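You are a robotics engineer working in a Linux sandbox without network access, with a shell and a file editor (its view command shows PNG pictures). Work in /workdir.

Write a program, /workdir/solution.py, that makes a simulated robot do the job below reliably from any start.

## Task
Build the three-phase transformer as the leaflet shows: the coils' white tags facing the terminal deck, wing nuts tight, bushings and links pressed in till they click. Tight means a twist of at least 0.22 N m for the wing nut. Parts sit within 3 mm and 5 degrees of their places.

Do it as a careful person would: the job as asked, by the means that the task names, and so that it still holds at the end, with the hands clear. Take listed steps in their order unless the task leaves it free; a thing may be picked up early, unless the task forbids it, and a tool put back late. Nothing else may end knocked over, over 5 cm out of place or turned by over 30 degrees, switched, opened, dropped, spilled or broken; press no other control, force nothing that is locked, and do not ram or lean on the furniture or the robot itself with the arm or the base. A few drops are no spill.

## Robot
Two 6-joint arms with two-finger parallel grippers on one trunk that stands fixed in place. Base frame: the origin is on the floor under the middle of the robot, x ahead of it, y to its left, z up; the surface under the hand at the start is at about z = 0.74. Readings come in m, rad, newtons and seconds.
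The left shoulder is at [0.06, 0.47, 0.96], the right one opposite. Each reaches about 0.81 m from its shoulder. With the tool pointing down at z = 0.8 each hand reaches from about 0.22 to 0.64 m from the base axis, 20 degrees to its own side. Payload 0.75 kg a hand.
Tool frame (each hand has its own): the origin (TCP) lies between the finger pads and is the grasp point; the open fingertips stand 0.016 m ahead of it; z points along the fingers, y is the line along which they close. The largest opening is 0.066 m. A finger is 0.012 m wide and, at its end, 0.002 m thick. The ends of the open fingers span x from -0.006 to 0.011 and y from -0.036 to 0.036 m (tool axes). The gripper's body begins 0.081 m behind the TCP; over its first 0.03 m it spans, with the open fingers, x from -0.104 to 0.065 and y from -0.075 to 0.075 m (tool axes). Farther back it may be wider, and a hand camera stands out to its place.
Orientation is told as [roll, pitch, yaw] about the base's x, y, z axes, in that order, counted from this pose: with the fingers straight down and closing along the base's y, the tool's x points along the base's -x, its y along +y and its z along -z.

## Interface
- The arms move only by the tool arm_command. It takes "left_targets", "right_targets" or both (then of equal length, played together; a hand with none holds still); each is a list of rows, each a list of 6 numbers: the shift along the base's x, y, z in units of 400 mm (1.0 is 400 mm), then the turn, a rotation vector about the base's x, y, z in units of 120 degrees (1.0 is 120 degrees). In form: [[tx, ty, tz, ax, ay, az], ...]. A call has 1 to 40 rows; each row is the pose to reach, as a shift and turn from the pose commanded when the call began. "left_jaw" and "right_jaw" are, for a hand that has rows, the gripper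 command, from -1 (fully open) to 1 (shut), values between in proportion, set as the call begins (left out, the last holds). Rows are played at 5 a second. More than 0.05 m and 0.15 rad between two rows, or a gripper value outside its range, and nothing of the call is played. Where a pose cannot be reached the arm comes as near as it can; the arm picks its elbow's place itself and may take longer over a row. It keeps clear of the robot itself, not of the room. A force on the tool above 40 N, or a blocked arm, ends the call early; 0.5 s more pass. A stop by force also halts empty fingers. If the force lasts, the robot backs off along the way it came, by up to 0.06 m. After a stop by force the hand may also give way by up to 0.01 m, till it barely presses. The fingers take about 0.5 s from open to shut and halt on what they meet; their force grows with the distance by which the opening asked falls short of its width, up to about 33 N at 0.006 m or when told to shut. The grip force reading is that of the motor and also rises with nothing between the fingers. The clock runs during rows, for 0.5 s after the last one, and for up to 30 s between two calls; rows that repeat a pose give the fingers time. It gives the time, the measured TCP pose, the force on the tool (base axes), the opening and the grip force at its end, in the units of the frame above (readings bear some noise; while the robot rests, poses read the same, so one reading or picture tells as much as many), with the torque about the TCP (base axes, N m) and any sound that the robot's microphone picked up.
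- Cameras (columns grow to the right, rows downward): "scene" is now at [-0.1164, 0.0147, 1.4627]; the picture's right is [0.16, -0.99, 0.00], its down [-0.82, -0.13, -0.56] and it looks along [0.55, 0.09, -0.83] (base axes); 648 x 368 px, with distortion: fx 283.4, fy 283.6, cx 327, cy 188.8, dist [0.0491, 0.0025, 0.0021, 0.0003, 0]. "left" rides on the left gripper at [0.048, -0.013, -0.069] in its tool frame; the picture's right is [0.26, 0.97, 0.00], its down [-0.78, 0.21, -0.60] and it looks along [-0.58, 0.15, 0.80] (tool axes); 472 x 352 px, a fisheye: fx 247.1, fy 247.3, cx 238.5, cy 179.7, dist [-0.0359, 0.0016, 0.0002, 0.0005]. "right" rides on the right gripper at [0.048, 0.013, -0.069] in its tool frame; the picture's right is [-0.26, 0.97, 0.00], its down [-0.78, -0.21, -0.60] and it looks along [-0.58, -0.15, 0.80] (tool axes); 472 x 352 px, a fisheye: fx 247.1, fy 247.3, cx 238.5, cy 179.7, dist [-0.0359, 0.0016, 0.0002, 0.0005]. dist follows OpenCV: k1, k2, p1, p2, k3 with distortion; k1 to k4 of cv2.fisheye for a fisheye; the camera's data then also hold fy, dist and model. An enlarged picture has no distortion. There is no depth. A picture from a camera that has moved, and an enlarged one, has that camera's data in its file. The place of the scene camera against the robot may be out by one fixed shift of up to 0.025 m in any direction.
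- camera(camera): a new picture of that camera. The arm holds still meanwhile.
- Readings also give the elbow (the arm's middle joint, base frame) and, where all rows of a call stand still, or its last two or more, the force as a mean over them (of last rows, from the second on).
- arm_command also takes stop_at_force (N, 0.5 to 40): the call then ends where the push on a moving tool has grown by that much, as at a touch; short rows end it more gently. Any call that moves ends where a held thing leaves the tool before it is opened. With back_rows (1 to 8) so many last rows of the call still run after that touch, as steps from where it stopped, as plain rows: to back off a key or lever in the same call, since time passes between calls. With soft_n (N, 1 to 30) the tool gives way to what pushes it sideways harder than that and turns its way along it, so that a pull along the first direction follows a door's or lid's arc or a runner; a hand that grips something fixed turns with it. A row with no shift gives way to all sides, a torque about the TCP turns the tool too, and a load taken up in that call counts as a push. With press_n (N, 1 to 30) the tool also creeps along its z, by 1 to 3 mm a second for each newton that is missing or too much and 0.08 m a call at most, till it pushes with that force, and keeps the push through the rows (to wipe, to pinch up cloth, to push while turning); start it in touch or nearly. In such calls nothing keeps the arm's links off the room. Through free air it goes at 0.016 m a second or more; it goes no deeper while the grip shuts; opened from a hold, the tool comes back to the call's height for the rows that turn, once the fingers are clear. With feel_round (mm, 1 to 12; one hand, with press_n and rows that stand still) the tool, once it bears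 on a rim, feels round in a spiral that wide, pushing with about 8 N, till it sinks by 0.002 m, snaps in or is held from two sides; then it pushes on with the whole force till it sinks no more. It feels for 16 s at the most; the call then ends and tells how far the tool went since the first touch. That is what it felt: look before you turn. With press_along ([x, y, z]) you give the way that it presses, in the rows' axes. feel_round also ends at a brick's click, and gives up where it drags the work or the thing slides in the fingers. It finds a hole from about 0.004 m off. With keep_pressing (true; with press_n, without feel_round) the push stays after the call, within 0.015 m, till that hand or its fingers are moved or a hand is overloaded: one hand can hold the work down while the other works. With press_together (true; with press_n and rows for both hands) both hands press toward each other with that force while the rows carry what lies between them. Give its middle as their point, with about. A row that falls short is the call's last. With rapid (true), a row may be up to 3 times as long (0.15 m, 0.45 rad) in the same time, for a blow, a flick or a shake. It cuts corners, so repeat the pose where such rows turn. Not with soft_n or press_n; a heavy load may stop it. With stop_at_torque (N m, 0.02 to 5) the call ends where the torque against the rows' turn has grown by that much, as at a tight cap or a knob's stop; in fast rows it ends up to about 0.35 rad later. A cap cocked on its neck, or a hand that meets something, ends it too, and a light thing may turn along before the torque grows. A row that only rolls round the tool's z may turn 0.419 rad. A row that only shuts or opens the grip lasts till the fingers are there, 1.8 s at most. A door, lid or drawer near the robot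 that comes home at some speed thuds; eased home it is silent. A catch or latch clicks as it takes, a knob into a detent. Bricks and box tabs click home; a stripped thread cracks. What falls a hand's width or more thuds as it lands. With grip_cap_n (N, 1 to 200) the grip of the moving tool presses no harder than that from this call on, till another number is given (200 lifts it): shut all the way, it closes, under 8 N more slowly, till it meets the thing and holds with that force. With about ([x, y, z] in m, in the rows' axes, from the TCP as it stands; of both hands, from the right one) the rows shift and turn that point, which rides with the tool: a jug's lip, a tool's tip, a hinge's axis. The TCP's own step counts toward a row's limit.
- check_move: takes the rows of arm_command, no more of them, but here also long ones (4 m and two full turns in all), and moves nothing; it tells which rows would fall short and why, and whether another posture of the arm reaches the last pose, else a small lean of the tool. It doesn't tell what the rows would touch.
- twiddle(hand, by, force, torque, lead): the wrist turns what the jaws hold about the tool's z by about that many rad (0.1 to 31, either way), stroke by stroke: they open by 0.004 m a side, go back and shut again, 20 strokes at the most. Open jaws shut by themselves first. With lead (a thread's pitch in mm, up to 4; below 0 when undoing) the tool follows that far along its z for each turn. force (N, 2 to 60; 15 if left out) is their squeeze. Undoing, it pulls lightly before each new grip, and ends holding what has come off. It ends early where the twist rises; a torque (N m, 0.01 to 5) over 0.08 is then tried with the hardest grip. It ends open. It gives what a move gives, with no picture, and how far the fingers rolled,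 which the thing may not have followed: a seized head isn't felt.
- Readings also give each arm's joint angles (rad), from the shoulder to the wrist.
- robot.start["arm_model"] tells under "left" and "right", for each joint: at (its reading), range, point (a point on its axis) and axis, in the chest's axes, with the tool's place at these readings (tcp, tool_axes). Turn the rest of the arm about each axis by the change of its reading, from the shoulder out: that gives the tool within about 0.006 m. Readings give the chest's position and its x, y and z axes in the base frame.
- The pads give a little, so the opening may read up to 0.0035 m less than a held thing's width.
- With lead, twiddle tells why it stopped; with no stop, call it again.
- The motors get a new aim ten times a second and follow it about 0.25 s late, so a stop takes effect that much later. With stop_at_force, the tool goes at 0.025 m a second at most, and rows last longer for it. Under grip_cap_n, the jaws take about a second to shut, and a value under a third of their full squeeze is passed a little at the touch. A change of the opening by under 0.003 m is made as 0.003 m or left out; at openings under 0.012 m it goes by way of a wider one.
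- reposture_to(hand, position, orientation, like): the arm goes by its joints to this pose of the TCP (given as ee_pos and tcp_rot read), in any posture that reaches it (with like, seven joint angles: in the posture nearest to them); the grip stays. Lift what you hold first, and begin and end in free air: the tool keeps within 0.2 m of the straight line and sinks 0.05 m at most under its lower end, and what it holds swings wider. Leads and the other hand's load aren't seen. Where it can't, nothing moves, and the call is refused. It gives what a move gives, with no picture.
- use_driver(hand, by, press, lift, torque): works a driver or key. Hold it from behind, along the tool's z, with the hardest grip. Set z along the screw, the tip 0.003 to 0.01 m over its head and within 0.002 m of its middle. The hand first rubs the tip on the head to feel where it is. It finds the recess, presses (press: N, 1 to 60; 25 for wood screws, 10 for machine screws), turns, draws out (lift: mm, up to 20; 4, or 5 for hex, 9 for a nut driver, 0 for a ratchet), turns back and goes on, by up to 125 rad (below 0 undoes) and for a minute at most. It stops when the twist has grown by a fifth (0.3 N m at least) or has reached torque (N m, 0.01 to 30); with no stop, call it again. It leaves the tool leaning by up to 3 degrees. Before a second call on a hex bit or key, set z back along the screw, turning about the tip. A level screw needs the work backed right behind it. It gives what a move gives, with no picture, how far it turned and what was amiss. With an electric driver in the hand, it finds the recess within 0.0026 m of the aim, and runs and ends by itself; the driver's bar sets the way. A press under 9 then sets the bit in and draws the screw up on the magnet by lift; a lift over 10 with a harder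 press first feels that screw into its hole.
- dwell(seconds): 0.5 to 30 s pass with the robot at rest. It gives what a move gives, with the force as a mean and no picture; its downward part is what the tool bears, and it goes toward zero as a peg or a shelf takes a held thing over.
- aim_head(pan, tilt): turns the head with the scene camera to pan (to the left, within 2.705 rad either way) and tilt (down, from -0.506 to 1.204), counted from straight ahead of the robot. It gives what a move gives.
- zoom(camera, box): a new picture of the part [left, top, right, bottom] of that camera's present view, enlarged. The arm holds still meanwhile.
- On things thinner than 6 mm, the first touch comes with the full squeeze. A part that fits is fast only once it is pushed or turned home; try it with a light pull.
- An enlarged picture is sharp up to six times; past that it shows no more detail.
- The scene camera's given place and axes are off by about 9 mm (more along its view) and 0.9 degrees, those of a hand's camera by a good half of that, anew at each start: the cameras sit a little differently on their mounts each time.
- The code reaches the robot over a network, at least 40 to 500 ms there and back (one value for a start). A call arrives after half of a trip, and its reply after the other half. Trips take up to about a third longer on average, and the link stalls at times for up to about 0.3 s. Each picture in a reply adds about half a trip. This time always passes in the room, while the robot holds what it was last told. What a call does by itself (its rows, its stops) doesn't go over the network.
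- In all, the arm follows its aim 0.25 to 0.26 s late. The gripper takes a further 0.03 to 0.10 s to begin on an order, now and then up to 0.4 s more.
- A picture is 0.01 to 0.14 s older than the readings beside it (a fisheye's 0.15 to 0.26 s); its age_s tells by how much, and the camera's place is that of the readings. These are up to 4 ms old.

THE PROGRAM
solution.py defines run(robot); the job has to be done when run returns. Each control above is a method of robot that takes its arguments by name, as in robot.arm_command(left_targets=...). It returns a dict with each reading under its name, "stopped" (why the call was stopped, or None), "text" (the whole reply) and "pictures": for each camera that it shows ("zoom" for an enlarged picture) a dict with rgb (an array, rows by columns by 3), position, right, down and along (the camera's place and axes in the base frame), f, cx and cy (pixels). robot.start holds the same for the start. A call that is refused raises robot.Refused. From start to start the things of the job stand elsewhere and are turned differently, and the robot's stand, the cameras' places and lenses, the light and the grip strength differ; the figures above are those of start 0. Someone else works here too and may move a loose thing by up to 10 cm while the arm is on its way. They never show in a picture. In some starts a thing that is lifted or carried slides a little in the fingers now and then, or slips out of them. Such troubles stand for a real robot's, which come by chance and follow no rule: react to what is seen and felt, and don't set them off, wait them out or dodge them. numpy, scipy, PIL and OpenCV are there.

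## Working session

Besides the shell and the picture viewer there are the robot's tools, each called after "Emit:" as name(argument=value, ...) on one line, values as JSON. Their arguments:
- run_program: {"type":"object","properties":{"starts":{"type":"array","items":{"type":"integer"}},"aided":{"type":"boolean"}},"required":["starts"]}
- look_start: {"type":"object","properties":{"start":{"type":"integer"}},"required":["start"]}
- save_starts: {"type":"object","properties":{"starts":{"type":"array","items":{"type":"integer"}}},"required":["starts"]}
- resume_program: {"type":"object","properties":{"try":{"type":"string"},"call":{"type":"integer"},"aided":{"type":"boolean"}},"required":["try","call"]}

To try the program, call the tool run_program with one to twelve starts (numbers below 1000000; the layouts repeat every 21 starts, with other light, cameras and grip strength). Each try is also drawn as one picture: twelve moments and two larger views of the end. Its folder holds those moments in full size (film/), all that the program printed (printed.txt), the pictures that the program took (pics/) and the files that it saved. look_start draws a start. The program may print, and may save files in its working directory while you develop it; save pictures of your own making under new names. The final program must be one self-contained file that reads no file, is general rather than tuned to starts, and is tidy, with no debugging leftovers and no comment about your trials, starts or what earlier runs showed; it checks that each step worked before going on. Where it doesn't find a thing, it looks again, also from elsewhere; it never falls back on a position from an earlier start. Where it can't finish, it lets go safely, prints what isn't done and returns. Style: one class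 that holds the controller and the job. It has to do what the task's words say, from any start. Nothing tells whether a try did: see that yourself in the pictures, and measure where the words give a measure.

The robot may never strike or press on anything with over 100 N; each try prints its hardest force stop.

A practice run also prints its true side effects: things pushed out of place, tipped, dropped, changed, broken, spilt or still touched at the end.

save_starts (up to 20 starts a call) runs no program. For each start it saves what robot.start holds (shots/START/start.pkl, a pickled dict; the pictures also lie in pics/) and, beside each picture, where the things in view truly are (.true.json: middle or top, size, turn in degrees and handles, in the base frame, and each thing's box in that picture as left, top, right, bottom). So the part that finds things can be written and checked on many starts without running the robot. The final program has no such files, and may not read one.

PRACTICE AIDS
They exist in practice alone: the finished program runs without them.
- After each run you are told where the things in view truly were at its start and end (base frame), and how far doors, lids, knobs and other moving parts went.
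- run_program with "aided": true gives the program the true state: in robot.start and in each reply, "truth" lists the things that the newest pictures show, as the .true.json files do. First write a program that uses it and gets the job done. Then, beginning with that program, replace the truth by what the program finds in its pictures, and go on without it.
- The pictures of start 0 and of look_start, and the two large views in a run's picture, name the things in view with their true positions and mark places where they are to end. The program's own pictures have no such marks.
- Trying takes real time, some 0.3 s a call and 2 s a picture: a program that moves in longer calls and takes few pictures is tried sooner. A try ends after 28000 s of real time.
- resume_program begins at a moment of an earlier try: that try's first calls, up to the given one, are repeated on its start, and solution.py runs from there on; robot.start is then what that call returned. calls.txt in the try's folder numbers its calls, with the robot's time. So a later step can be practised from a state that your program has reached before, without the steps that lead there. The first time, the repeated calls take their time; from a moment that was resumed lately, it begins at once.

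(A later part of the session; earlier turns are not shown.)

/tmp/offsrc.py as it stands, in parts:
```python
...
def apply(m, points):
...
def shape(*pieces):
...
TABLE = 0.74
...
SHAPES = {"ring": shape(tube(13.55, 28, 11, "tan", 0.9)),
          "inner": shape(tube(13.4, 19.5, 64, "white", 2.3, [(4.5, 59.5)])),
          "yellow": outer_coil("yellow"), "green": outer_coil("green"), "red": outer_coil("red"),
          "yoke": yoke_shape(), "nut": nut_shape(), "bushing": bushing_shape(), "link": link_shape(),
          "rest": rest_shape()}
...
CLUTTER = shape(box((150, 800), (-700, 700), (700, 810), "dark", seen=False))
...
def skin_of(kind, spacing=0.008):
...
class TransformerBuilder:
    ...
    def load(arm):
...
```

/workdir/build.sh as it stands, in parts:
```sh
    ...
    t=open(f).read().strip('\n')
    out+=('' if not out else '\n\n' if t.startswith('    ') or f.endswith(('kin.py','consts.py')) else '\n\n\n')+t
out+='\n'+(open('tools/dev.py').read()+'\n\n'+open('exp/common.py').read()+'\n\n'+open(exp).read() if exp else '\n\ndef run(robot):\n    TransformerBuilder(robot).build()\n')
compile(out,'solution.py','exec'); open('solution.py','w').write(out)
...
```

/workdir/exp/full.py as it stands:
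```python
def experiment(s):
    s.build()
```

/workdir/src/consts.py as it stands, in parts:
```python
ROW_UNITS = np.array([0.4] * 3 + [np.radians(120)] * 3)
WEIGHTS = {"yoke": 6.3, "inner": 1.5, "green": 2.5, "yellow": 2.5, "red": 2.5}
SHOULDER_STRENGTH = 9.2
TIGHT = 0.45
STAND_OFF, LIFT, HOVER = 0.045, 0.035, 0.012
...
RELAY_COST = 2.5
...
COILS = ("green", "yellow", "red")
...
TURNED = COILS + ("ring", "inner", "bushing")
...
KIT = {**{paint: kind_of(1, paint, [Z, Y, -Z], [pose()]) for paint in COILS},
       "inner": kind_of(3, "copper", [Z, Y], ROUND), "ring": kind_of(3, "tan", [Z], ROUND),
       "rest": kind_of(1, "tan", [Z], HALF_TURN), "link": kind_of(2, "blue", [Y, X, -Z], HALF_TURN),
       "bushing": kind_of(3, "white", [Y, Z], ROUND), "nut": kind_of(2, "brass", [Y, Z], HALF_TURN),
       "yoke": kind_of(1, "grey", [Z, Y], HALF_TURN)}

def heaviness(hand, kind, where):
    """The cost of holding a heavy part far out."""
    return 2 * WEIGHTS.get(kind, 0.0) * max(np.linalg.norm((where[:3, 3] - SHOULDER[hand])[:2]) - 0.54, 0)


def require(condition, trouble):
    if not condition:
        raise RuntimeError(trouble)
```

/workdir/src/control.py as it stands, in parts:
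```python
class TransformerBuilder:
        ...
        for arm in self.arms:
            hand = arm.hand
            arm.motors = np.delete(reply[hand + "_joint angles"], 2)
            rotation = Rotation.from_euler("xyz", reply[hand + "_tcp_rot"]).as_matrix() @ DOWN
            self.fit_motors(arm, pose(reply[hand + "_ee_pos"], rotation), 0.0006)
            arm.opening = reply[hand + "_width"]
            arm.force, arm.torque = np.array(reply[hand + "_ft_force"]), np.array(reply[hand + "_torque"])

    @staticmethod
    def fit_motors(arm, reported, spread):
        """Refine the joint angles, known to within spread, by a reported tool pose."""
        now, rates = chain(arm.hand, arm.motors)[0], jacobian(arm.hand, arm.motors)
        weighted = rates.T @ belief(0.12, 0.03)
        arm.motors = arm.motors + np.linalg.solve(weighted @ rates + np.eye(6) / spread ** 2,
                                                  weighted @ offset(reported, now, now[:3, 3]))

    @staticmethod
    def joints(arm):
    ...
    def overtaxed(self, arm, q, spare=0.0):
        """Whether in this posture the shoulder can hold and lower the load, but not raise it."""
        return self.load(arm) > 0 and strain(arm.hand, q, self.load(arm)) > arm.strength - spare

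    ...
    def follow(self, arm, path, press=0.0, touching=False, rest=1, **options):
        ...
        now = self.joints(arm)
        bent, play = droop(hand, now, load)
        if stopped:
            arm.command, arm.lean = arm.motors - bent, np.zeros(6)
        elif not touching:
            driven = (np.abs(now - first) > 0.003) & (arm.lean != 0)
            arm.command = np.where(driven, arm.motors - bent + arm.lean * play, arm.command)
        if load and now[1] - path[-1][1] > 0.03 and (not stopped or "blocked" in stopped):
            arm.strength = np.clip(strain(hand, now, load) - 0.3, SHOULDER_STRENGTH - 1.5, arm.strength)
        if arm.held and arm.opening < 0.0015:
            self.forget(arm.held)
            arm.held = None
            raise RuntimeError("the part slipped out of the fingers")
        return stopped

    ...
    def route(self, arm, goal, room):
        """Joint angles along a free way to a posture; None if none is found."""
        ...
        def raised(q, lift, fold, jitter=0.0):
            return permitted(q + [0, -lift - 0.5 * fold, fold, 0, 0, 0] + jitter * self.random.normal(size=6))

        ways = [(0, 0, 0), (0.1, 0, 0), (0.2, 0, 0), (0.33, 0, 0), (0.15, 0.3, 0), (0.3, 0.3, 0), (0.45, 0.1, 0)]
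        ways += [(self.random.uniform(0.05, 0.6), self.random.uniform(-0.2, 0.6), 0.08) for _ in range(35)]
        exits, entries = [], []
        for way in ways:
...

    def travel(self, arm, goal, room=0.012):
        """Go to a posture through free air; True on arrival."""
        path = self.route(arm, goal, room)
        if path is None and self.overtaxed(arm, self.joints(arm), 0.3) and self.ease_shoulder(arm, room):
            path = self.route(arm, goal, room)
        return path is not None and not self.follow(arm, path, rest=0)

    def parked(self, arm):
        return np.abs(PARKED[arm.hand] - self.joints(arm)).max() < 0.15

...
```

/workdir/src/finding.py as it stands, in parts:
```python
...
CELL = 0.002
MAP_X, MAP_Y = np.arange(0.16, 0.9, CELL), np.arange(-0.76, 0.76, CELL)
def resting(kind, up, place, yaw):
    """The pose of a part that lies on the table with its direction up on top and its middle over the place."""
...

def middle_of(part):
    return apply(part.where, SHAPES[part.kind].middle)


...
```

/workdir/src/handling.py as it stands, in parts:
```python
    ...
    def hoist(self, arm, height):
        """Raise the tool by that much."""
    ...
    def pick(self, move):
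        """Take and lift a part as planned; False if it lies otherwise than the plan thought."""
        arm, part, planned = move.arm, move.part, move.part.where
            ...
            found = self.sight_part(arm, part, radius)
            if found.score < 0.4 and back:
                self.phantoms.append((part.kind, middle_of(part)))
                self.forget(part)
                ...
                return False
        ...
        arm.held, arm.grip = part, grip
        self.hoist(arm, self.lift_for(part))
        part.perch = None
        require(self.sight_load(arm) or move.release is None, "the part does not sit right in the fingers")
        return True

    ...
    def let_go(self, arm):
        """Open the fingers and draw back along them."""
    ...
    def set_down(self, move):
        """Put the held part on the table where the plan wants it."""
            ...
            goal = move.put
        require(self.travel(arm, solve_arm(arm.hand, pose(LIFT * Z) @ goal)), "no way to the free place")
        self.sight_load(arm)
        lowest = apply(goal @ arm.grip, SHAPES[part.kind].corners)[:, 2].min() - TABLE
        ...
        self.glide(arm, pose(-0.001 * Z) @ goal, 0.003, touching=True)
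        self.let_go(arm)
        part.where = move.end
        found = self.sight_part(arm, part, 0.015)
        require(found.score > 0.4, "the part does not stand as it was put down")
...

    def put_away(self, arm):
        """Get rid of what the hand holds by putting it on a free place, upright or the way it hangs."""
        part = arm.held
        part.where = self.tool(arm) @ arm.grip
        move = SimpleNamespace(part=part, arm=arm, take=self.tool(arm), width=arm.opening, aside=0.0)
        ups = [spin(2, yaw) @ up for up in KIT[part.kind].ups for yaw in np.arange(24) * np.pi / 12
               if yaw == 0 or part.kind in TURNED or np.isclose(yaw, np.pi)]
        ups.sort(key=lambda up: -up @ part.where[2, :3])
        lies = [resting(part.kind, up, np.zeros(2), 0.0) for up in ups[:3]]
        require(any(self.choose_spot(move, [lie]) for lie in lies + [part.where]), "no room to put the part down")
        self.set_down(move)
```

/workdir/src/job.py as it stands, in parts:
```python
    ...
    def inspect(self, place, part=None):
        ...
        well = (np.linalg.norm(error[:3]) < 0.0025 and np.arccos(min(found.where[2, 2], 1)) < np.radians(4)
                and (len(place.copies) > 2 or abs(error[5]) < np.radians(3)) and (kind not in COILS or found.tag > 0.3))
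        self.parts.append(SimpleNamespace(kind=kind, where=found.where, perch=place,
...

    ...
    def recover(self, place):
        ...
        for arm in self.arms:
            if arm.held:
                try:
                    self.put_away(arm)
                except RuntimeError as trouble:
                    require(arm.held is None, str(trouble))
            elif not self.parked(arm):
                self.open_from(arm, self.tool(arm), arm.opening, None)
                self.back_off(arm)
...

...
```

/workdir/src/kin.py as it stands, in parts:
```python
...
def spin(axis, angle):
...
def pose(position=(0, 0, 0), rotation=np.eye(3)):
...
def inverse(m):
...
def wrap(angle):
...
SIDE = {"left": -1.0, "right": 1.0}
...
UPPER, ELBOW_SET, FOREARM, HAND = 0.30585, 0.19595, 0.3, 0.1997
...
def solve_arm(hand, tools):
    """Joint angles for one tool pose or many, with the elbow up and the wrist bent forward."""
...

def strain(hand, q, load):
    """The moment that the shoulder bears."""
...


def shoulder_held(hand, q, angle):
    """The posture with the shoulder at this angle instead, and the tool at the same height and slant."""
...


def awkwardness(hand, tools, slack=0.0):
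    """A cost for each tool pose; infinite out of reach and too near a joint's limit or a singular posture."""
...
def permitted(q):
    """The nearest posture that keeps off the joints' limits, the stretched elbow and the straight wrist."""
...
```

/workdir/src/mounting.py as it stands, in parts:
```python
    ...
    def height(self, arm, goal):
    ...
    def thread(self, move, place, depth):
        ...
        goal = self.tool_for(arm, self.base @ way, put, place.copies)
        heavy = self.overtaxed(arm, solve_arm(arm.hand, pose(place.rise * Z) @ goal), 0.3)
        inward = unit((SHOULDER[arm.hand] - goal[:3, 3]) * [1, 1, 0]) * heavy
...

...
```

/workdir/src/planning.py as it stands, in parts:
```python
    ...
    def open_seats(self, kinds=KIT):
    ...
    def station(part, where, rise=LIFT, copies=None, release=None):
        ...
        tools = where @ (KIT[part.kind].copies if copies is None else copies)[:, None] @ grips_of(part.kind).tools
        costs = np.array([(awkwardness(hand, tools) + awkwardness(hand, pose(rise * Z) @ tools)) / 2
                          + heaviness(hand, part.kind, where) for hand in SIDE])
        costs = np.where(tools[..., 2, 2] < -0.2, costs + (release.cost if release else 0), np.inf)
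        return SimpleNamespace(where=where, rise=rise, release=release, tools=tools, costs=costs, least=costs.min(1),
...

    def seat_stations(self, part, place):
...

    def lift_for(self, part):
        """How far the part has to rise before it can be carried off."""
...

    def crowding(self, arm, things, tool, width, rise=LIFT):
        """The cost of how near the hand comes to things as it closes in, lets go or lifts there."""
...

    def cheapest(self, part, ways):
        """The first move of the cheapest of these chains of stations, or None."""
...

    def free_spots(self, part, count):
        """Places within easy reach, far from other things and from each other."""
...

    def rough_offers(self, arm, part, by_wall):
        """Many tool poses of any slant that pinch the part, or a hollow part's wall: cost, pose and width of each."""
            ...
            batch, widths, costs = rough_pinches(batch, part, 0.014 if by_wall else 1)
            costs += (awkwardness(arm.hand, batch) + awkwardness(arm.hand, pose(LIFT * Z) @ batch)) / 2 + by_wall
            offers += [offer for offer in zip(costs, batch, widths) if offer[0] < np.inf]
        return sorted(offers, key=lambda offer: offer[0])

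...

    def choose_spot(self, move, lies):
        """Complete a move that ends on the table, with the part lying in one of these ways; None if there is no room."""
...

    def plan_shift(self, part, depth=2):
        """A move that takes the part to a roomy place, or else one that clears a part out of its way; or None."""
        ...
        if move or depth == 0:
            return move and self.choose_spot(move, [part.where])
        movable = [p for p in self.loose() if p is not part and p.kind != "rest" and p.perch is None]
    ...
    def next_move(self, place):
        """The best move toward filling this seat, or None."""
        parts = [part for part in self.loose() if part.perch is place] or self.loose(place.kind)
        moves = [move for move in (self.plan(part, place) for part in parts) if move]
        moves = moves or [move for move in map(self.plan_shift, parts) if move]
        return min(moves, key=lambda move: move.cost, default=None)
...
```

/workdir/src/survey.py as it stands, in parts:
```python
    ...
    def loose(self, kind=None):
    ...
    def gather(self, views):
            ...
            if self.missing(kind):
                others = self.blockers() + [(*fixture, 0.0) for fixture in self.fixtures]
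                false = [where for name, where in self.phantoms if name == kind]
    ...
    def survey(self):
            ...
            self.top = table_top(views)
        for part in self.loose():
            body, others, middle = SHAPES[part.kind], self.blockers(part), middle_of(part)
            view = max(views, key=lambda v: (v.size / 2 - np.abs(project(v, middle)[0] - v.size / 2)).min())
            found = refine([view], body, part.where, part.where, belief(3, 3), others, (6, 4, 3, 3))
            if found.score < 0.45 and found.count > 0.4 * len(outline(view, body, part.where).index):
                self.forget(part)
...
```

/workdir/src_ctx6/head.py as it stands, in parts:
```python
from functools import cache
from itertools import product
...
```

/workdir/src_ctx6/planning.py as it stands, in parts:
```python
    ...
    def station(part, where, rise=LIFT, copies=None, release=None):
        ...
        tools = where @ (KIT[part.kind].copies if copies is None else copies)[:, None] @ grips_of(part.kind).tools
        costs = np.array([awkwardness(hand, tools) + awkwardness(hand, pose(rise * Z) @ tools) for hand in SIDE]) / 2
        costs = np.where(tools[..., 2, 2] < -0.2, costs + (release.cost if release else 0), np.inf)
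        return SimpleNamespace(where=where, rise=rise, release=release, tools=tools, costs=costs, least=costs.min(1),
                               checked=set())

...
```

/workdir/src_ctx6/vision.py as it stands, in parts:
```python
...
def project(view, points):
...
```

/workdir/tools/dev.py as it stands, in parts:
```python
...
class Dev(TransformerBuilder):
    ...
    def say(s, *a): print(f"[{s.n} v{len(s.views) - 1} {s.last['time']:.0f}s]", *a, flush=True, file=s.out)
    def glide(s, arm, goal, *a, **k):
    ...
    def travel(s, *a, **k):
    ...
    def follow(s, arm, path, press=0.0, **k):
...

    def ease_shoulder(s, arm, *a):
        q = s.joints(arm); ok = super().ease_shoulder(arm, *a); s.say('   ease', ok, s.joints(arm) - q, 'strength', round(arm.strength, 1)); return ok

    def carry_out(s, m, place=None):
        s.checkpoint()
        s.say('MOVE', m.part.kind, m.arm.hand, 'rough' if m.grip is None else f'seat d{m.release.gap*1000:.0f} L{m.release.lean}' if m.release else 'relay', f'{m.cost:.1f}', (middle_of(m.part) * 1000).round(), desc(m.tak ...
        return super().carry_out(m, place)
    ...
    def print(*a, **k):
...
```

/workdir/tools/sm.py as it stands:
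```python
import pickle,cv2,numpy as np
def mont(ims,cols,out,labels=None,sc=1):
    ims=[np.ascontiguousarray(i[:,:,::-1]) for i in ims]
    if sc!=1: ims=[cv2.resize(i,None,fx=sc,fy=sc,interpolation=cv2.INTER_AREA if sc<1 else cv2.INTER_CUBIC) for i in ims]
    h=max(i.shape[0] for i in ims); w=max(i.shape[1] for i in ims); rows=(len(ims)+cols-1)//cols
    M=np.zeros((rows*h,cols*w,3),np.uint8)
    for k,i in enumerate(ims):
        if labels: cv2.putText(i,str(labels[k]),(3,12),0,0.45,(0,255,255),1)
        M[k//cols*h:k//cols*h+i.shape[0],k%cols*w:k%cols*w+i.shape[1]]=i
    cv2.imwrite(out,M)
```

```bash
cd /workdir/tools && cat ../src/vision.py; cat > t1.py <<'E'
from off import *
V=pickle.load(open('../runs/022_start8/views.pkl','rb')); ims=[]
for i in (26,27,28):
    r=V[i]; rgb=cv2.imdecode(r['rgb'],1); v=SimpleNamespace(rgb=(rgb/255).astype(np.float32),where=r['where'],f=r['f'],centre=r['centre'],size=np.array(rgb.shape[1::-1]),blurred={})
    c=project(v,np.array([0.629,-0.055,0.747]))[0].round().astype(int); x,y=max(c[0]-45,0),c[1]-45
    ims.append(cv2.resize(rgb[y:y+90,x:x+90],None,fx=5,fy=5,interpolation=cv2.INTER_CUBIC))
    print(i,[(f[0],round(f[2],2),round(f[3]),(apply(f[1],SHAPES['link'].middle)*1000).round().tolist()) for f in r['fits']][:12])
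mont(ims,3,'../v/t0.png',['a','b','c'],1)
E
python t1.py | cut -c1-600
```

```text
# ---------------------------------------------------------------- matching shapes to pictures

TABLE_COLOUR = np.array([0.72, 0.88, 1.10])
# For each paint: its tint, how far that scatters, and the share of it that gloss may leave.
TINTS = {"grey": (-0.01, -0.09, 0.1, 0.3), "steel": (0.0, -0.04, 0.12, 0.3), "white": (0.02, 0.02, 0.1, 0.0),
         "brown": (0.37, 0.3, 0.12, 0.55), "maroon": (0.63, 0.31, 0.15, 0.55), "blue": (-0.26, -0.57, 0.09, 0.8),
         "brass": (0.21, 0.5, 0.12, 0.55), "tan": (0.15, 0.33, 0.09, 0.6), "copper": (0.48, 0.5, 0.12, 0.55),
         "yellow": (0.2, 0.66, 0.12, 0.55), "green": (-0.64, 0.06, 0.14, 0.55), "red": (0.71, 0.31, 0.13, 0.55),
         "dark": (0.04, 0.02, 0.14, 0.55), "table": (-0.13, -0.25, 0.05, 0.75)}
TINT_TABLE = np.array([TINTS[p] for p in PAINTS], np.float32)


def tint(rgb):
    top = rgb.max(-1) + 0.04
    return np.stack([(rgb[..., 0] - rgb[..., 1]) / top, ((rgb[..., 0] + rgb[..., 1]) / 2 - rgb[..., 2]) / top], -1)


def likeness(tints, paint):
    """How well tints fit a paint, from 0 to 1."""
    wanted, spread = TINT_TABLE[paint, :2], TINT_TABLE[paint, 2]
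    share = np.clip((tints * wanted).sum(-1) / ((wanted ** 2).sum(-1) + 1e-6), TINT_TABLE[paint, 3], 1.25)
    return np.exp(-0.5 * ((tints - share[..., None] * wanted) ** 2).sum(-1) / spread ** 2)


def camera_pose(picture):
    left, _, right = np.linalg.svd(np.array([picture["right"], picture["down"], picture["along"]]).T)
    return pose(picture["position"], left @ right)


def frame_box(lens, where, points):
    """The box round these points in the whole picture of a camera with this lens and pose."""
    local = apply(inverse(where), points)
    local[:, 2] = np.maximum(local[:, 2], 0.2 * np.linalg.norm(local, axis=1))
    matrix = np.array([[lens["f"], 0, lens["cx"]], [0, lens["fy"], lens["cy"]], [0, 0, 1]])
    mapping = cv2.fisheye.projectPoints if lens["model"] == "fisheye" else cv2.projectPoints
    pixels = mapping(local[None], np.zeros(3), np.zeros(3), matrix, np.array(lens["dist"], float))[0].reshape(-1, 2)
    size = np.array(lens["rgb"].shape[1::-1])
    return np.r_[np.clip(pixels.min(0), 0, size - 40), np.clip(pixels.max(0), 40, size)]


def table_gains(rgb):
    """Colour gains that give the table its usual colour."""
    pixels = rgb.reshape(-1, 3) + 1.0
    red, green, blue = pixels.T
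    table = pixels[(blue > red * 1.1) & (blue < red * 2.1) & (green > red * 1.02) & (green < blue)]
    if len(table) < 500:
        return np.ones(3)
    gains = TABLE_COLOUR / np.median(table / table.mean(1, keepdims=True), 0)
    return gains / gains.mean()


def make_view(picture, where, gains):
    rgb = (picture["rgb"] / 255.0 * gains).astype(np.float32)
    return SimpleNamespace(rgb=rgb, where=where, f=picture["f"], centre=np.array([picture["cx"], picture["cy"]]) - 0.5,
                           size=np.array(rgb.shape[1::-1]), blurred={})


def smoothed(view, sigma):
    if sigma not in view.blurred:
        view.blurred[sigma] = cv2.GaussianBlur(view.rgb, (0, 0), sigma)
    return view.blurred[sigma]


def project(view, points):
    local = apply(inverse(view.where), points)
    depth = np.maximum(local[..., 2:], 1e-3)
    return local[..., :2] / depth * view.f + view.centre, depth[..., 0]


def sample(image, pixels):
    return cv2.remap(image, np.ascontiguousarray(pixels, np.float32), None, cv2.INTER_LINEAR,
                     borderMode=cv2.BORDER_REPLICATE)


def outline(view, body, where, others=(), most=500):
    """The body's edge points that this view shows, with their normals in the picture, pointing off the paint."""
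    rows, eye = body.edges, apply(inverse(where), view.where[:3, 3])
    sight = unit(eye - rows[:, :3])
    first, second = (sight * rows[:, 6:9]).sum(1), (sight * rows[:, 9:12]).sum(1)
    crease = (rows[:, 17] > 0) & (np.minimum(first, second) > 0.08)
    index = np.nonzero(((first > 0) != (second > 0)) | crease)[0]
    points = apply(where, rows[index, :3])
    pixels, depth = project(view, points)
    inside = (depth > 0.015) & (pixels > 3).all(1) & (pixels < view.size - 4).all(1)
    index, points = index[inside], points[inside]
    for blocker, place, grow in [(body, where, -0.0002)] + list(others):
        free = ~hidden(view.where[:3, 3], points, blocker, place, grow)
        index, points = index[free], points[free]
    if len(index) > most:
        index = index[np.linspace(0, len(index) - 1, most).astype(int)]
    rows, crease, front = rows[index], crease[index], first[index] > 0
    pixels, _ = project(view, apply(where, rows[:, :3]))
    along = unit(project(view, apply(where, rows[:, :3] + 1e-4 * rows[:, 3:6]))[0] - pixels)
    normals = np.column_stack([along[:, 1], -along[:, 0]])
    away = np.where(crease[:, None], -rows[:, 12:15], rows[:, 6:9] + rows[:, 9:12])
    normals *= np.sign(((project(view, apply(where, rows[:, :3] + 1e-4 * away))[0] - pixels) * normals).sum(1))[:, None]
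    return SimpleNamespace(index=index, points=rows[:, :3], pixels=pixels, normals=normals, crease=crease,
                           paint=np.where(front, rows[:, 15], rows[:, 16]).astype(int))


def edge_strength(inner, outer, paint, crease):
    contrast = np.linalg.norm(inner - outer, axis=-1) / (inner.max(-1) + outer.max(-1) + 0.15)
    own = likeness(tint(inner), paint)
    other = np.where(crease, 1, 1 - 0.6 * likeness(tint(outer), paint))
    return contrast / (contrast + 0.12) * (0.1 + 0.9 * own) * other


def find_edges(view, seen, reach):
    """For each outline point: how far along its normal the best edge lies, and how clear that is."""
    steps = np.arange(-reach - 3, reach + 4)
    along = np.column_stack([-seen.normals[:, 1], seen.normals[:, 0]])
    line = seen.pixels[:, None] + steps[:, None] * seen.normals[:, None]
    colours = sum(sample(smoothed(view, 0.7), line + k * along[:, None]) for k in (-1.0, 0.0, 1.0)) / 3
    slope = np.linalg.norm(colours[:, 2:] - colours[:, :-2], axis=2)[:, 1:-1]
    before, here, after = slope[:, :-2], slope[:, 1:-1], slope[:, 2:]
    strength = edge_strength(colours[:, 1:-5], colours[:, 5:-1], seen.paint[:, None], seen.crease[:, None])
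    strength = strength * ((here >= before) & (here > after))
    shift = steps[3:-3] + 0.5 * (before - after) / np.minimum(before - 2 * here + after, -1e-6)
    best = np.argmax(strength * np.exp(-0.5 * (steps[3:-3] / (0.6 * reach)) ** 2), axis=1)
    row = np.arange(len(best))
    return np.where(strength[row, best] > 0, shift[row, best], reach), strength[row, best]


def nudged(where, step, pivot):
    """The pose shifted by step[:3] and turned by step[3:] about the pivot."""
    rotation = turn(step[3:])
    return pose(pivot + step[:3] + rotation @ (where[:3, 3] - pivot), rotation @ where[:3, :3])


def offset(where, origin, pivot):
    """The step that nudges origin to where."""
    return np.r_[apply(where @ inverse(origin), pivot) - pivot, turn_of(where[:3, :3] @ origin[:3, :3].T)]


def belief(shift, angle, axes=np.eye(3)):
    """Information matrix of a pose known to so many mm and degrees along and about these axes."""
    weights = np.r_[np.broadcast_to(np.multiply(shift, MM), 3), np.broadcast_to(np.radians(angle), 3)] ** -2.0
    both = np.kron(np.eye(2), axes)
    return both @ np.diag(weights) @ both.T


def refine(views, body, start, expected, prior, others=(), reaches=(8, 6, 4, 3, 3)):
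    """Fit the body's pose to the edges in the views; prior tells how firmly the expected pose is held."""
    where, pivot = start, apply(expected, body.middle)
    result = SimpleNamespace(where=start, score=0.0, count=0, support=0.0, information=prior)
    for reach in reaches:
        slopes, misses, strengths = [], [], []
        for view in views:
            seen = outline(view, body, where, others)
            if len(seen.index) == 0:
                continue
            miss, strength = find_edges(view, seen, reach)
            points = apply(where, seen.points)
            depth = project(view, points)[1]
            across = np.column_stack([seen.normals * view.f, -(seen.normals * (seen.pixels - view.centre)).sum(1)])
            push = across @ view.where[:3, :3].T / depth[:, None]
            slopes.append(np.column_stack([push, np.cross(points - pivot, push)]))
            misses.append(miss)
            strengths.append(strength)
        if sum(map(len, misses)) < 8:
            return result
        slope, miss, strength = np.vstack(slopes), np.concatenate(misses), np.concatenate(strengths)
        strayed, step = offset(where, expected, pivot), np.zeros(6)
        for scale in (0.7 * reach, 0.4 * reach, 0.25 * reach):
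            weight = np.minimum(strength / 0.4, 1) ** 2 / (1 + ((miss - slope @ step) / scale) ** 2) ** 2 * 0.5
            information = slope.T @ (slope * weight[:, None]) + prior
            step = np.linalg.solve(information, slope.T @ (weight * miss) - prior @ strayed)
        where = nudged(where, step, pivot)
        agree = np.minimum(strength / 0.4, 1) * np.exp(-0.5 * ((miss - slope @ step) / 1.2) ** 2)
        result = SimpleNamespace(where=where, score=agree.mean(), count=len(agree), support=agree.sum(),
                                 information=information)
    return result


def slide(view, body, where, radius, others=(), cells=7):
    """Shift the body across the line of sight, by up to radius, to where its outline fits best."""
    seen = outline(view, body, where, others, most=150)
    if len(seen.index) < 8:
        return where, 0.0
    depth = np.median(project(view, apply(where, seen.points))[1])
    cell = max(1.0, round(radius * view.f / depth / cells))
    grid = np.array(list(product(np.arange(-cells, cells + 1) * cell, repeat=2)))
    image = smoothed(view, min(0.5 * cell + 0.3, 3.3))
    spots, side = seen.pixels[:, None] + grid, (0.6 * cell + 1) * seen.normals[:, None]
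    strength = edge_strength(sample(image, spots - side), sample(image, spots + side), seen.paint[:, None],
                             seen.crease[:, None]).mean(0)
    best = np.argmax(strength * (1 - 0.05 * (grid ** 2).sum(1) / (cells * cell) ** 2))
    return pose(view.where[:3, :2] @ grid[best] * depth / view.f) @ where, strength[best]
26 [('link', 0.0, 0, [632.0, -58.0, 747.0]), ('link', 0.0, 0, [632.0, -58.0, 747.0]), ('link', 0.0, 0, [632.0, -58.0, 747.0]), ('link', 0.0, 0, [632.0, -58.0, 747.0]), ('link', 0.0, 0, [608.0, -200.0, 747.0]), ('link', 0.0, 0, [608.0, -200.0, 747.0]), ('link', 0.0, 0, [608.0, -200.0, 747.0]), ('link', 0.0, 0, [608.0, -200.0, 747.0]), ('link', 0.0, 0, [666.0, 64.0, 747.0]), ('link', 0.0, 0, [666.0, 64.0, 747.0]), ('link', 0.0, 0, [666.0, 64.0, 747.0]), ('link', 0.0, 0, [666.0, 64.0, 747.0])]
27 [('link', 0.0, 0, [630.0, -58.0, 747.0]), ('link', 0.0, 0, [630.0, -58.0, 747.0]), ('link', 0.0, 0, [630.0, -58.0, 747.0]), ('link', 0.0, 0, [630.0, -58.0, 747.0]), ('link', 0.0, 0, [652.0, 86.0, 747.0]), ('link', 0.0, 0, [652.0, 86.0, 747.0]), ('link', 0.0, 0, [652.0, 86.0, 747.0]), ('link', 0.0, 0, [652.0, 86.0, 747.0]), ('link', 0.0, 0, [646.0, 2.0, 747.0]), ('link', 0.0, 0, [646.0, 2.0, 747.0]), ('link', 0.0, 0, [646.0, 2.0, 747.0]), ('link', 0.0, 0, [646.0, 2.0, 747.0])]
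28 [('link', 0.0, 0, [632.0, -56.0, 747.0]), ('link', 0.0, 0, [632.0, -56.0, 747.0]), ('link', 0.0, 0, [632.0, -56.0, 747.0]), ('link', 0.0, 0, [632.0, -56.0, 747.0]), ('link', 0.0, 0, [610.0, -200.0, 747.0]), ('link', 0.0, 0, [610.0, -200.0, 747.0]), ('link', 0.0, 0, [610.0, -200.0, 747.0]), ('link', 0.0, 0, [610.0, -200.0, 747.0]), ('link', 0.0, 0, [660.0, -178.0, 747.0]), ('link', 0.0, 0, [660.0, -178.0, 747.0]), ('link', 0.0, 0, [660.0, -178.0, 747.0]), ('link', 0.0, 0, [660.0, -178.0, 747.0])]
```

```bash
cd /workdir/tools && python cap.py 022 021 018 | cut -c1-330; python lg.py 022_start1 726 730 right | cut -c1-250
```

```text
018_start5 l 
018_start5 r 
021_start5 l 
021_start5 r ((10.9),22,None,(-0.16),(-0.04),7,2.2,) ((10.8),27,None,(-0.61),(-0.22),17,3.0,STOP) ((10.7),23,None,(-0.09),(-0.03),11,2.6,STOP) ((10.6),24,None,(-0.12),(-0.01),7,2.3,) ((10.3),19,None,(-0.51),(-0.16),15,2.8,STOP) ((10.3),14,None,(-0.15),(-0.03),7,2.2,)
022_start1 l ((12.6),440,inn,(-0.12),(-0.06),6,2.0,) ((12.5),442,inn,(-0.38),(-0.31),40,9.8,) ((12.4),691,yel,(-0.12),(0.02),27,6.9,) ((12.4),689,yel,(-0.11),(-0.05),6,2.0,) ((11.7),651,gre,(-0.3),(-0.2),21,5.6,) ((11.7),649,gre,(-0.09),(-0.05),6,2.1,)
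022_start1 r ((12.1),727,red,(-0.09),(-0.04),6,2.0,) ((12.0),729,red,(-0.4),(-0.02),22,2.5,STOP) ((11.5),713,yel,(-0.04),(-0.0),2,2.2,) ((11.4),666,gre,(-0.09),(-0.05),6,2.0,) ((11.3),668,gre,(-0.43),(-0.22),40,9.8,) ((11.1),675,gre,(-0.04),(-0.0),2,1.2,)
022_start4 l ((12.3),285,yel,(-0.04),(-0.0),2,2.6,) ((12.3),279,yel,(-0.34),(-0.26),40,9.8,) ((12.3),277,yel,(-0.12),(-0.07),6,2.1,) ((12.1),280,yel,(-0.1),(0.0),18,4.5,) ((12.0),192,inn,(-0.04),(-0.01),2,2.6,) ((11.3),266,None,(-0.23),(-0.2),7,2.4,)
022_start4 r ((12.1),320,red,(-0.05),(-0.01),7,3.0,) ((12.1),157,inn,(-0.05),(-0.01),3,1.4,) ((12.0),302,red,(-0.48),(-0.5),9,3.4,) ((12.0),300,red,(-0.09),(-0.05),6,2.1,) ((11.0),140,rin,(-0.05),(-0.01),2,2.5,) ((11.0),137,rin,(-0.04),(0.01),8,3.1,)
022_start5 l ((12.7),240,inn,(-0.06),(-0.02),2,2.2,) ((12.6),242,inn,(-0.04),(-0.0),2,1.3,) ((12.5),261,gre,(-0.05),(0.0),3,2.3,) ((11.5),214,inn,(-0.44),(-0.28),16,4.6,) ((11.5),212,inn,(-0.1),(-0.04),6,2.1,) ((11.4),235,inn,(-0.11),(0.02),33,8.1,)
022_start5 r ((12.5),287,gre,(-0.11),(-0.0),12,3.2,) ((11.7),193,inn,(-0.05),(-0.01),2,2.3,) ((11.3),188,inn,(-0.28),(-0.18),40,9.9,) ((11.3),186,inn,(-0.07),(-0.05),6,2.0,) ((10.6),112,None,(-0.18),(-0.13),7,2.3,) ((10.4),201,None,(-0.17),(-0.14),7,2.3,)
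022_start8 l ((12.5),311,gre,(-0.1),(-0.0),6,1.8,) ((11.8),363,yel,(-0.05),(-0.01),7,2.2,) ((11.5),382,red,(-0.1),(-0.06),6,1.7,) ((11.4),384,red,(-0.19),(-0.0),26,6.3,) ((11.3),271,inn,(-0.04),(0.0),8,2.4,) ((10.9),395,None,(-0.22),(-0.19),7,2.0,)
022_start8 r ((10.7),404,None,(-0.09),(-0.06),5,1.6,) ((10.6),62,None,(-1.5),(-1.49),32,8.5,) ((10.5),191,None,(-0.18),(-0.14),7,2.0,) ((10.3),71,None,(-0.31),(-0.28),11,4.3,) ((10.3),43,None,(-0.69),(-0.68),11,3.1,) ((10.2),77,None,(-0.69),(-0.67),13,4.5,)
726 arm_ 1337 [450.8  17.2 801.5] q [0.888 0.97  0.895 0.024 0.99  0.108] F [-3. -3.  1.] T [0.03, -0.05, -0.05] rows 2 [0. 0. 0. 0. 0. 0.]
727 arm_ 1339 [452.5  18.  835.1] q [0.888 0.929 0.862 0.021 1.059 0.117] F [ 1.  1. -6.] T [0.11, -0.07, -0.01] rows 6 [  5.   4.  64.  41. -35.  -3.]
728 zoom
729 arm_ 1341 [454.4  18.2 846.5] q [0.885 0.908 0.866 0.024 1.059 0.112] F [-5. -6. -3.] T [0.11, -0.06, -0.02] rows 22 [ 114. -273.   93.  -82.  -81. 1022.]
730 arm_ 1345 [ 355.  -137.3  890.2] q [0.826 0.908 0.834 0.049 2.07  0.056] F [-2. -3. -3.] T [0.11, -0.12, -0.01] rows 12 [-102. -159.   37. -729.  678.   42.]
```

```bash
cd /workdir && cp -r src src_ctx7 && python - <<'E'
import re
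def sub(f,a,b):
    s=open('src/'+f).read(); assert s.count(a)==1,(f,a,s.count(a)); open('src/'+f,'w').write(s.replace(a,b))
def cut(f,a,b,new):
    s=open('src/'+f).read(); i=s.index(a); j=s.index(b,i) if b else len(s); open('src/'+f,'w').write(s[:i]+new+s[j:])

cut('kin.py','def strain(','def shoulder_held','''def strain(q, load):
    """The moment that the shoulder bears in one posture or many."""
    upper, fore = q[..., 1] + ELBOW_SET, q[..., 1] + q[..., 2]
    outward = np.cos(q[..., 4]) * np.sin(fore) + np.sin(q[..., 4]) * np.cos(q[..., 3]) * np.cos(fore)
    return (6.65 + load * UPPER) * np.sin(upper) + (4.18 + load * FOREARM) * np.sin(fore) + (1.0 + load * HAND) * outward


''')
sub('consts.py','WEIGHTS = {"yoke": 6.3, "inner": 1.5, "green": 2.5, "yellow": 2.5, "red": 2.5}\nSHOULDER_STRENGTH = 9.2','WEIGHTS = {"yoke": 6.3, "inner": 2.0, "green": 2.7, "yellow": 2.7, "red": 2.7}\nSHOULDER_STRENGTH = 12.2')
cut('consts.py','def heaviness(','def require','''def burden(arm, kind, tools):
    """What it costs to lift this kind of part with the tool at these poses; from 1 on the shoulder may be too weak."""
    moments = strain(solve_arm(arm.hand, tools), WEIGHTS.get(kind, 0.0))
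    return np.maximum(moments - arm.strength + 1.2, 0) * (kind in WEIGHTS)


''')
sub('control.py','strain(arm.hand, q, self.load(arm)) > arm.strength - spare','strain(q, self.load(arm)) > arm.strength - spare')
sub('control.py','np.clip(strain(hand, now, load) - 0.3, SHOULDER_STRENGTH - 1.5, arm.strength)','np.clip(strain(now, load) - 0.3, SHOULDER_STRENGTH - 1.2, arm.strength)')
sub('control.py','''            return permitted(q + [0, -lift - 0.5 * fold, fold, 0, 0, 0] + jitter * self.random.normal(size=6))

        ways = [(0, 0, 0), (0.1, 0, 0), (0.2, 0, 0), (0.33, 0, 0), (0.15, 0.3, 0), (0.3, 0.3, 0), (0.45, 0.1, 0)]
        ways += [(self.random.uniform(0.05, 0.6), self.random.uniform(-0.2, 0.6), 0.08) for _ in range(35)]
''','''            step = [0, -lift - 0.5 * fold, fold, 0, 0, 0] + jitter * self.random.normal(size=6)
            if self.overtaxed(arm, start):
                step[1:3] = 0, -lift
            return permitted(q + step)

        ways = [(0, 0, 0), (0.1, 0, 0), (0.2, 0, 0), (0.33, 0, 0), (0.15, 0.3, 0), (0.3, 0.3, 0), (0.45, 0.1, 0), (0.3, 0.6, 0)]
        ways += [(self.random.uniform(0.05, 0.6), self.random.uniform(-0.2, 0.7), 0.08) for _ in range(35)]
''')
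cut('control.py','    def ease_shoulder(','    def parked(','''    def travel(self, arm, goal, room=0.012):
        """Go to a posture through free air, if need be with less room to spare; True on arrival."""
        path = self.route(arm, goal, room) or self.route(arm, goal, room / 3)
        return path is not None and not self.follow(arm, path, rest=0)

''')

sub('planning.py','''    @staticmethod
    def station(part, where''','''    def station(self, part, where''')
sub('planning.py','''        costs = np.array([(awkwardness(hand, tools) + awkwardness(hand, pose(rise * Z) @ tools)) / 2
                          + heaviness(hand, part.kind, where) for hand in SIDE])
''','''        costs = np.array([awkwardness(hand, tools) + awkwardness(hand, pose(rise * Z) @ tools) for hand in SIDE]) / 2
        burdens = np.array([burden(arm, part.kind, tools) for arm in self.arms])
        costs += 0.3 * burdens if release or rise < HOVER else np.where(burdens < 1, burdens, np.inf)
''')
cut('planning.py','    def lift_for(','    def crowding(','''    def threaded(self, part):
        """Whether the part is on its limb, stud or pin already, and turned about right."""
        if part.perch is None:
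            return False
        error = inverse(self.base @ part.perch.where) @ part.where
        return error[2, 3] < part.perch.mouth - 0.002 and (part.kind not in COILS or error[0, 0] > 0.85)

    def lift_for(self, part):
        """How far the part has to rise before it can be moved on."""
        if part.perch is None:
            return LIFT
        return max((self.base @ part.perch.where - part.where)[2, 3] + part.perch.rise, 0) + HOVER

''')
cut('planning.py','    def free_spots(','    def rough_offers(','''    def landings(self, part, lie, yaws, effort=lambda ends: 0.0):
        """Some poses, unlike each other, in which the part has room to lie this way on the table, and their costs."""
        body, free = SHAPES[part.kind], self.top.copy()
        for other, where in self.things(part):
            cv2.fillConvexPoly(free, cv2.convexHull(cells_of(apply(where, other.corners))[:, ::-1]), 0)
        space = cv2.distanceTransform(free, cv2.DIST_L2, 3) * CELL
        grid = np.array(list(product(np.arange(0.28, 0.57, 0.02), np.arange(-0.56, 0.57, 0.02), yaws)))
        centred = pose(-apply(lie, body.middle) * [1, 1, 0]) @ grounded(part.kind, lie)
        ends = pose(grid * [1, 1, 0], spin(2, grid[:, 2])) @ centred
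        cells = cells_of(skin_of(part.kind, 0.02) @ np.swapaxes(ends[:, :3, :3], 1, 2) + ends[:, None, :3, 3])
        room = space[cells[..., 0], cells[..., 1]].min(1)
        costs = 25 * np.maximum(0.07 - room, 0) + np.abs(grid[:, :2] - (0.4, 0)).sum(1) + effort(ends)
        costs[(room < 0.012) | (np.linalg.norm(grid[:, :2] - middle_of(part)[:2], axis=1) < 0.04)] = np.inf
        found = []
        while len(found) < min(6 * len(yaws), 72) and costs.min() < np.inf:
            best = np.argmin(costs)
            found.append((costs[best], ends[best]))
            apart = grid - grid[best]
            costs[(np.linalg.norm(apart[:, :2], axis=1) < 0.1) & (np.abs(wrap(apart[:, 2])) < 0.4)] = np.inf
        return found

    def plan(self, part, place):
        """How to bring the part to its seat or, by way of the table, nearer to it; None if there is no way."""
        start = self.station(part, part.where, 0.001 if self.threaded(part) else self.lift_for(part))
        goals = self.seat_stations(part, place)
        direct = self.cheapest(part, [(start, goal) for goal in goals])
        if self.threaded(part) or direct and direct.cost < 2 * RELAY_COST:
            return direct
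        relays = []
        for up in KIT[part.kind].ups:
            if up @ part.where[2, :3] > 0.9 or up[2] > 0.9:
                yaws = np.arange(0, 2 * np.pi / (len(KIT[part.kind].copies) if up[2] > 0.9 else 1) - 0.01, np.pi / 6)
                relays += [self.station(part, end) for _, end in self.landings(part, resting(part.kind, up, Z, 0.0), yaws)]
        return self.cheapest(part, [(start, goal) for goal in goals] + list(product([start], relays, goals)))

''')
sub('planning.py','''            costs += (awkwardness(arm.hand, batch) + awkwardness(arm.hand, pose(LIFT * Z) @ batch)) / 2 + by_wall
''','''            costs += (awkwardness(arm.hand, batch) + awkwardness(arm.hand, pose(LIFT * Z) @ batch)) / 2 + by_wall
            costs += 0.5 * burden(arm, part.kind, batch)
''')
cut('planning.py','    def choose_spot(','    def plan_shift(','''    def choose_spot(self, move, lie):
        """Complete a move that ends on the table, with the part lying this way; None if there is no room.

        Where the shoulder cannot raise the part, the move is left to the other joints.
        """
        part, arm, things = move.part, move.arm, self.things(move.part)
        hold = inverse(part.where) @ move.take @ pose(-move.aside * Y)
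        shoulder = solve_arm(arm.hand, move.take)[1] if burden(arm, part.kind, move.take) >= 1 else -np.inf

        def effort(ends):
            puts = ends @ hold
            costs = (awkwardness(arm.hand, puts) + awkwardness(arm.hand, pose(LIFT * Z) @ puts)) / 2
            return np.where(solve_arm(arm.hand, puts)[:, 1] > shoulder, costs + burden(arm, part.kind, puts), np.inf)

        goals = np.min([goal.least for goal in self.seat_stations(part, self.open_seats([part.kind])[0])], 0)
        offers, least = [], np.inf
        for cost, end in self.landings(part, lie, np.arange(24) * np.pi / 12, effort):
            onward = self.station(part, end).least
            offers.append((cost + min((onward + goals).min(), 2 * RELAY_COST + onward.min(), 4 * RELAY_COST), end))
        for cost, end in sorted(offers, key=lambda offer: offer[0]):
            if cost < least:
                cost += self.crowding(arm, things, pose(0.001 * Z) @ end @ hold, move.width)
                if cost < least:
                    least, move.end, move.put = cost, end, end @ hold
        return move if least < np.inf else None

''')
sub('planning.py','self.choose_spot(move, [part.where])','self.choose_spot(move, part.where)')
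sub('planning.py','''        parts = [part for part in self.loose() if part.perch is place] or self.loose(place.kind)
''','''        for part in self.loose():
            lowered = grounded(part.kind, part.where)
            part.where = lowered if (part.where - lowered)[2, 3] < 0.004 else part.where
        parts = [part for part in self.loose() if part.perch is place] or self.loose(place.kind)
''')
sub('planning.py','moves = moves or [move for move in map(self.plan_shift, parts) if move]','moves = moves or [move for move in (self.plan_shift(part) for part in parts if not self.threaded(part)) if move]')
sub('finding.py','''def middle_of(part):''','''def grounded(kind, where):
    """This pose of a part, raised or lowered till it touches the table."""
    return pose((TABLE - apply(where, SHAPES[kind].corners)[:, 2].min()) * Z) @ where


def cells_of(points):
    """The cells of the table's map under these points."""
    cells = ((points[..., :2] - (MAP_X[0], MAP_Y[0])) / CELL).round()
    return np.clip(cells, 0, (len(MAP_X) - 1, len(MAP_Y) - 1)).astype(np.int32)


def middle_of(part):''')

sub('survey.py','[(*fixture, 0.0) for fixture in self.fixtures]','[(*fixture, 0.0) for fixture in self.fixtures if fixture[0] is not CLUTTER]')

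sub('handling.py','''        self.hoist(arm, self.lift_for(part))
        part.perch = None
''','''        if not self.threaded(part):
            self.hoist(arm, self.lift_for(part))
        part.perch = None
''')
sub('handling.py','''            if found.score < 0.4 and back:
''','''            if found.score < (0.4 if back else 0.15):
''')
sub('handling.py','''        require(self.travel(arm, solve_arm(arm.hand, pose(LIFT * Z) @ goal)), "no way to the free place")
''','''        hover, now = solve_arm(arm.hand, pose(LIFT * Z) @ goal), self.joints(arm)
        if hover[1] < now[1] and self.overtaxed(arm, now, 0.3):
            hover = shoulder_held(arm.hand, hover, now[1])
        require(self.travel(arm, hover), "no way to the free place")
''')
sub('handling.py','''        self.let_go(arm)
        part.where = move.end
''','''        strayed = (self.tool(arm) - goal)[:3, 3] * [1, 1, 0]
        self.let_go(arm)
        part.where = pose(strayed) @ move.end
''')
cut('handling.py','    def put_away(',None,'''    def put_away(self, arm):
        """Get rid of what the hand holds by putting it on a free place, upright or the way it hangs."""
        part = arm.held
        part.where = self.tool(arm) @ arm.grip
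        move = SimpleNamespace(part=part, arm=arm, take=self.tool(arm), width=arm.opening, aside=0.0)
        ups = [spin(2, yaw) @ up for up in KIT[part.kind].ups for yaw in np.arange(24) * np.pi / 12
               if yaw == 0 or part.kind in TURNED or np.isclose(yaw, np.pi)]
        ups.sort(key=lambda up: -up @ part.where[2, :3])
        lies = [resting(part.kind, up, Z, 0.0) for up in ups[:3]]
        require(any(self.choose_spot(move, lie) for lie in lies + [part.where]), "no room to put the part down")
        self.set_down(move)

    def lower(self, arm):
        """Bring what the hand holds straight down on whatever lies under it, and let it go there."""
        tool, things, load = self.tool(arm), self.things(), apply(arm.grip, skin_of(arm.held.kind))
        for depth in np.arange(0, 0.4, 0.003):
            below = solve_arm(arm.hand, pose(-depth * Z) @ tool)
            if min(self.room(arm, below, arm.opening, things, 0.001, load)) < -0.002:
                break
        self.glide(arm, pose(-depth * Z) @ tool, 0.006, touching=True)
        self.let_go(arm)
''')
sub('mounting.py','''        heavy = self.overtaxed(''','''        if self.height(arm, goal) < place.mouth and np.linalg.norm((goal - self.tool(arm))[:2, 3]) < 0.012:
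            return goal
        heavy = self.overtaxed(''')
sub('job.py','''            if arm.held:
                try:
                    self.put_away(arm)
                except RuntimeError as trouble:
                    require(arm.held is None, str(trouble))
            elif not self.parked(arm):
''','''            for attempt in (self.put_away, self.put_away, self.lower):
                with suppress(RuntimeError):
                    if arm.held:
                        attempt(arm)
            if not self.parked(arm):
''')
sub('job.py','abs(error[5]) < np.radians(3))','abs(error[5]) < np.radians(3.8))')
sub('head.py','from functools','from contextlib import suppress\nfrom functools')
s=open('tools/dev.py').read()
i=s.index('    def ease_shoulder'); j=s.index('    def carry_out'); s=s[:i]+'''    def lower(s, arm):
        s.say('TROUBLE lower'); super().lower(arm)

    def put_away(s, arm):
        s.say('  put away, strength', round(arm.strength, 1)); super().put_away(arm)

'''+s[j:]
s=s.replace("f'w{m.width*1000:.0f} a{m.aside*1000:.0f}')","f'w{m.width*1000:.0f} a{m.aside*1000:.0f} M{strain(solve_arm(m.arm.hand, m.take), WEIGHTS.get(m.part.kind, 0)):.1f}/{m.arm.strength:.1f}')")
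open('tools/dev.py','w').write(s)
E
cd tools && (python pl1.py 0 2 4 6 8 > /tmp/a.txt 2>&1 & python pl1.py 1 3 5 7 9 > /tmp/b.txt 2>&1; wait; cat /tmp/a.txt /tmp/b.txt | cut -c1-520)
```

```text
0 EARLY red:yellow0.6 rin2d15 rin1 rinv0 inn3d30 inn0 innv0 grev2 yel1 red:NONE(seat rh60t35 [ 0.643 -0.013]) yok2(h90t45 L0 b0.71) nut0 nut1 bus0 bus0 bus[R bus 0.4 h65t24F r-24 w27]0 lin0 lin0 t98
2 rin0 rin0 rin2d15 inn0 inn0 inn0 gre1 yel[R yel 1.3 h-28t54F r-2 w57]0 red1 yok[R yok 3.8 h39t31F r23 w26]1(h-90t25 L0 b0.56) nutv0 nutv0 bus0 busv0 busv0 linv0 linv0 t28
4 rin4d60 rin1d15 rinv0 inn1 inn0 innv0 gre3d30 yel4d30 redv0 yok[R yok 4.0 h17t26F r26 w26]13d24(h80t56 L15 b0.41) nut0 nut0 bus0 bus0 bus0 lin0 linv0 t33
6 rin1d15 rin0 rinv0 inn0 inn0 inn2d15 gre[R gre 1.4 h-4t46 r-6 w57]2d15 yel0 redv0 yok[R yok 3.6 h53t27 r-19 w27]2(h-90t55 L0 b0.55) nut0 nut0 bus0 bus1 busv0 lin1 linv0 t18
8 rin1d15 rin0 rinv0 inn0 inn0 inn2d15 grev1 yel0 red2d15 yok[R yok 4.5 h-14t42F r-26 w27]2(h-90t55 L0 b0.55) nut0 nut0 bus0 bus0 bus0 linv0 lin t14
1 rinv2d15 rinv1d15 rinv0 inn0 inn0 inn[R inn 1.3 h-32t50 r1 w39]0 grev0 yelv1 red0 yok1(h90t55 L0 b1.05) nut0 nutv0 bus0 bus0 bus0 lin1 lin[R lin 1.0 h169t25 r-10 w45]0 t30
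3 rin1d15 rinv2d15 rinv0 inn0 inn2 inn[R inn 1.7 h-24t61 r1 w38]0 grev1 yel[R yel 1.1 h-44t42F r2 w57]2d30 redv0 yok[R yok 1.8 h29t25F r-8 w24]2(h90t55 L0 b0.51) nut0 nutv0 bus0 bus0 bus0 lin0 lin1 t41
5 rinv1d15 rin0 rinv0 inn0 inn0 innv0 gre2d15 yelv0 redv0 yokv2(h90t55 L0 b0.61) nut0 nut0 bus0 bus0 bus1 lin0 lin0 t40
7 rin1d15 rin0 rinv0 inn2 inn0 innv0 grev0 yel1 redv0 yok[R yok 2.8 h62t38 r-6 w24]1(h90t45 L0 b0.71) nut0 nut0 bus0 bus0 bus0 lin0 lin0 t11
9 rin1d15 rin0 rin4d60 inn0 inn0 inn0 gre2 yel0 red2d15 yok[R yok 3.1 h12t22 r4 w24]9d19(h87t55 L5 b0.40) nut0 nut0 bus0 bus1 busv0 lin0 lin0 t20
```

```bash
cd /workdir
./build.sh exp/full.py && python -m py_compile solution.py && echo ok
```

```text
ok
```

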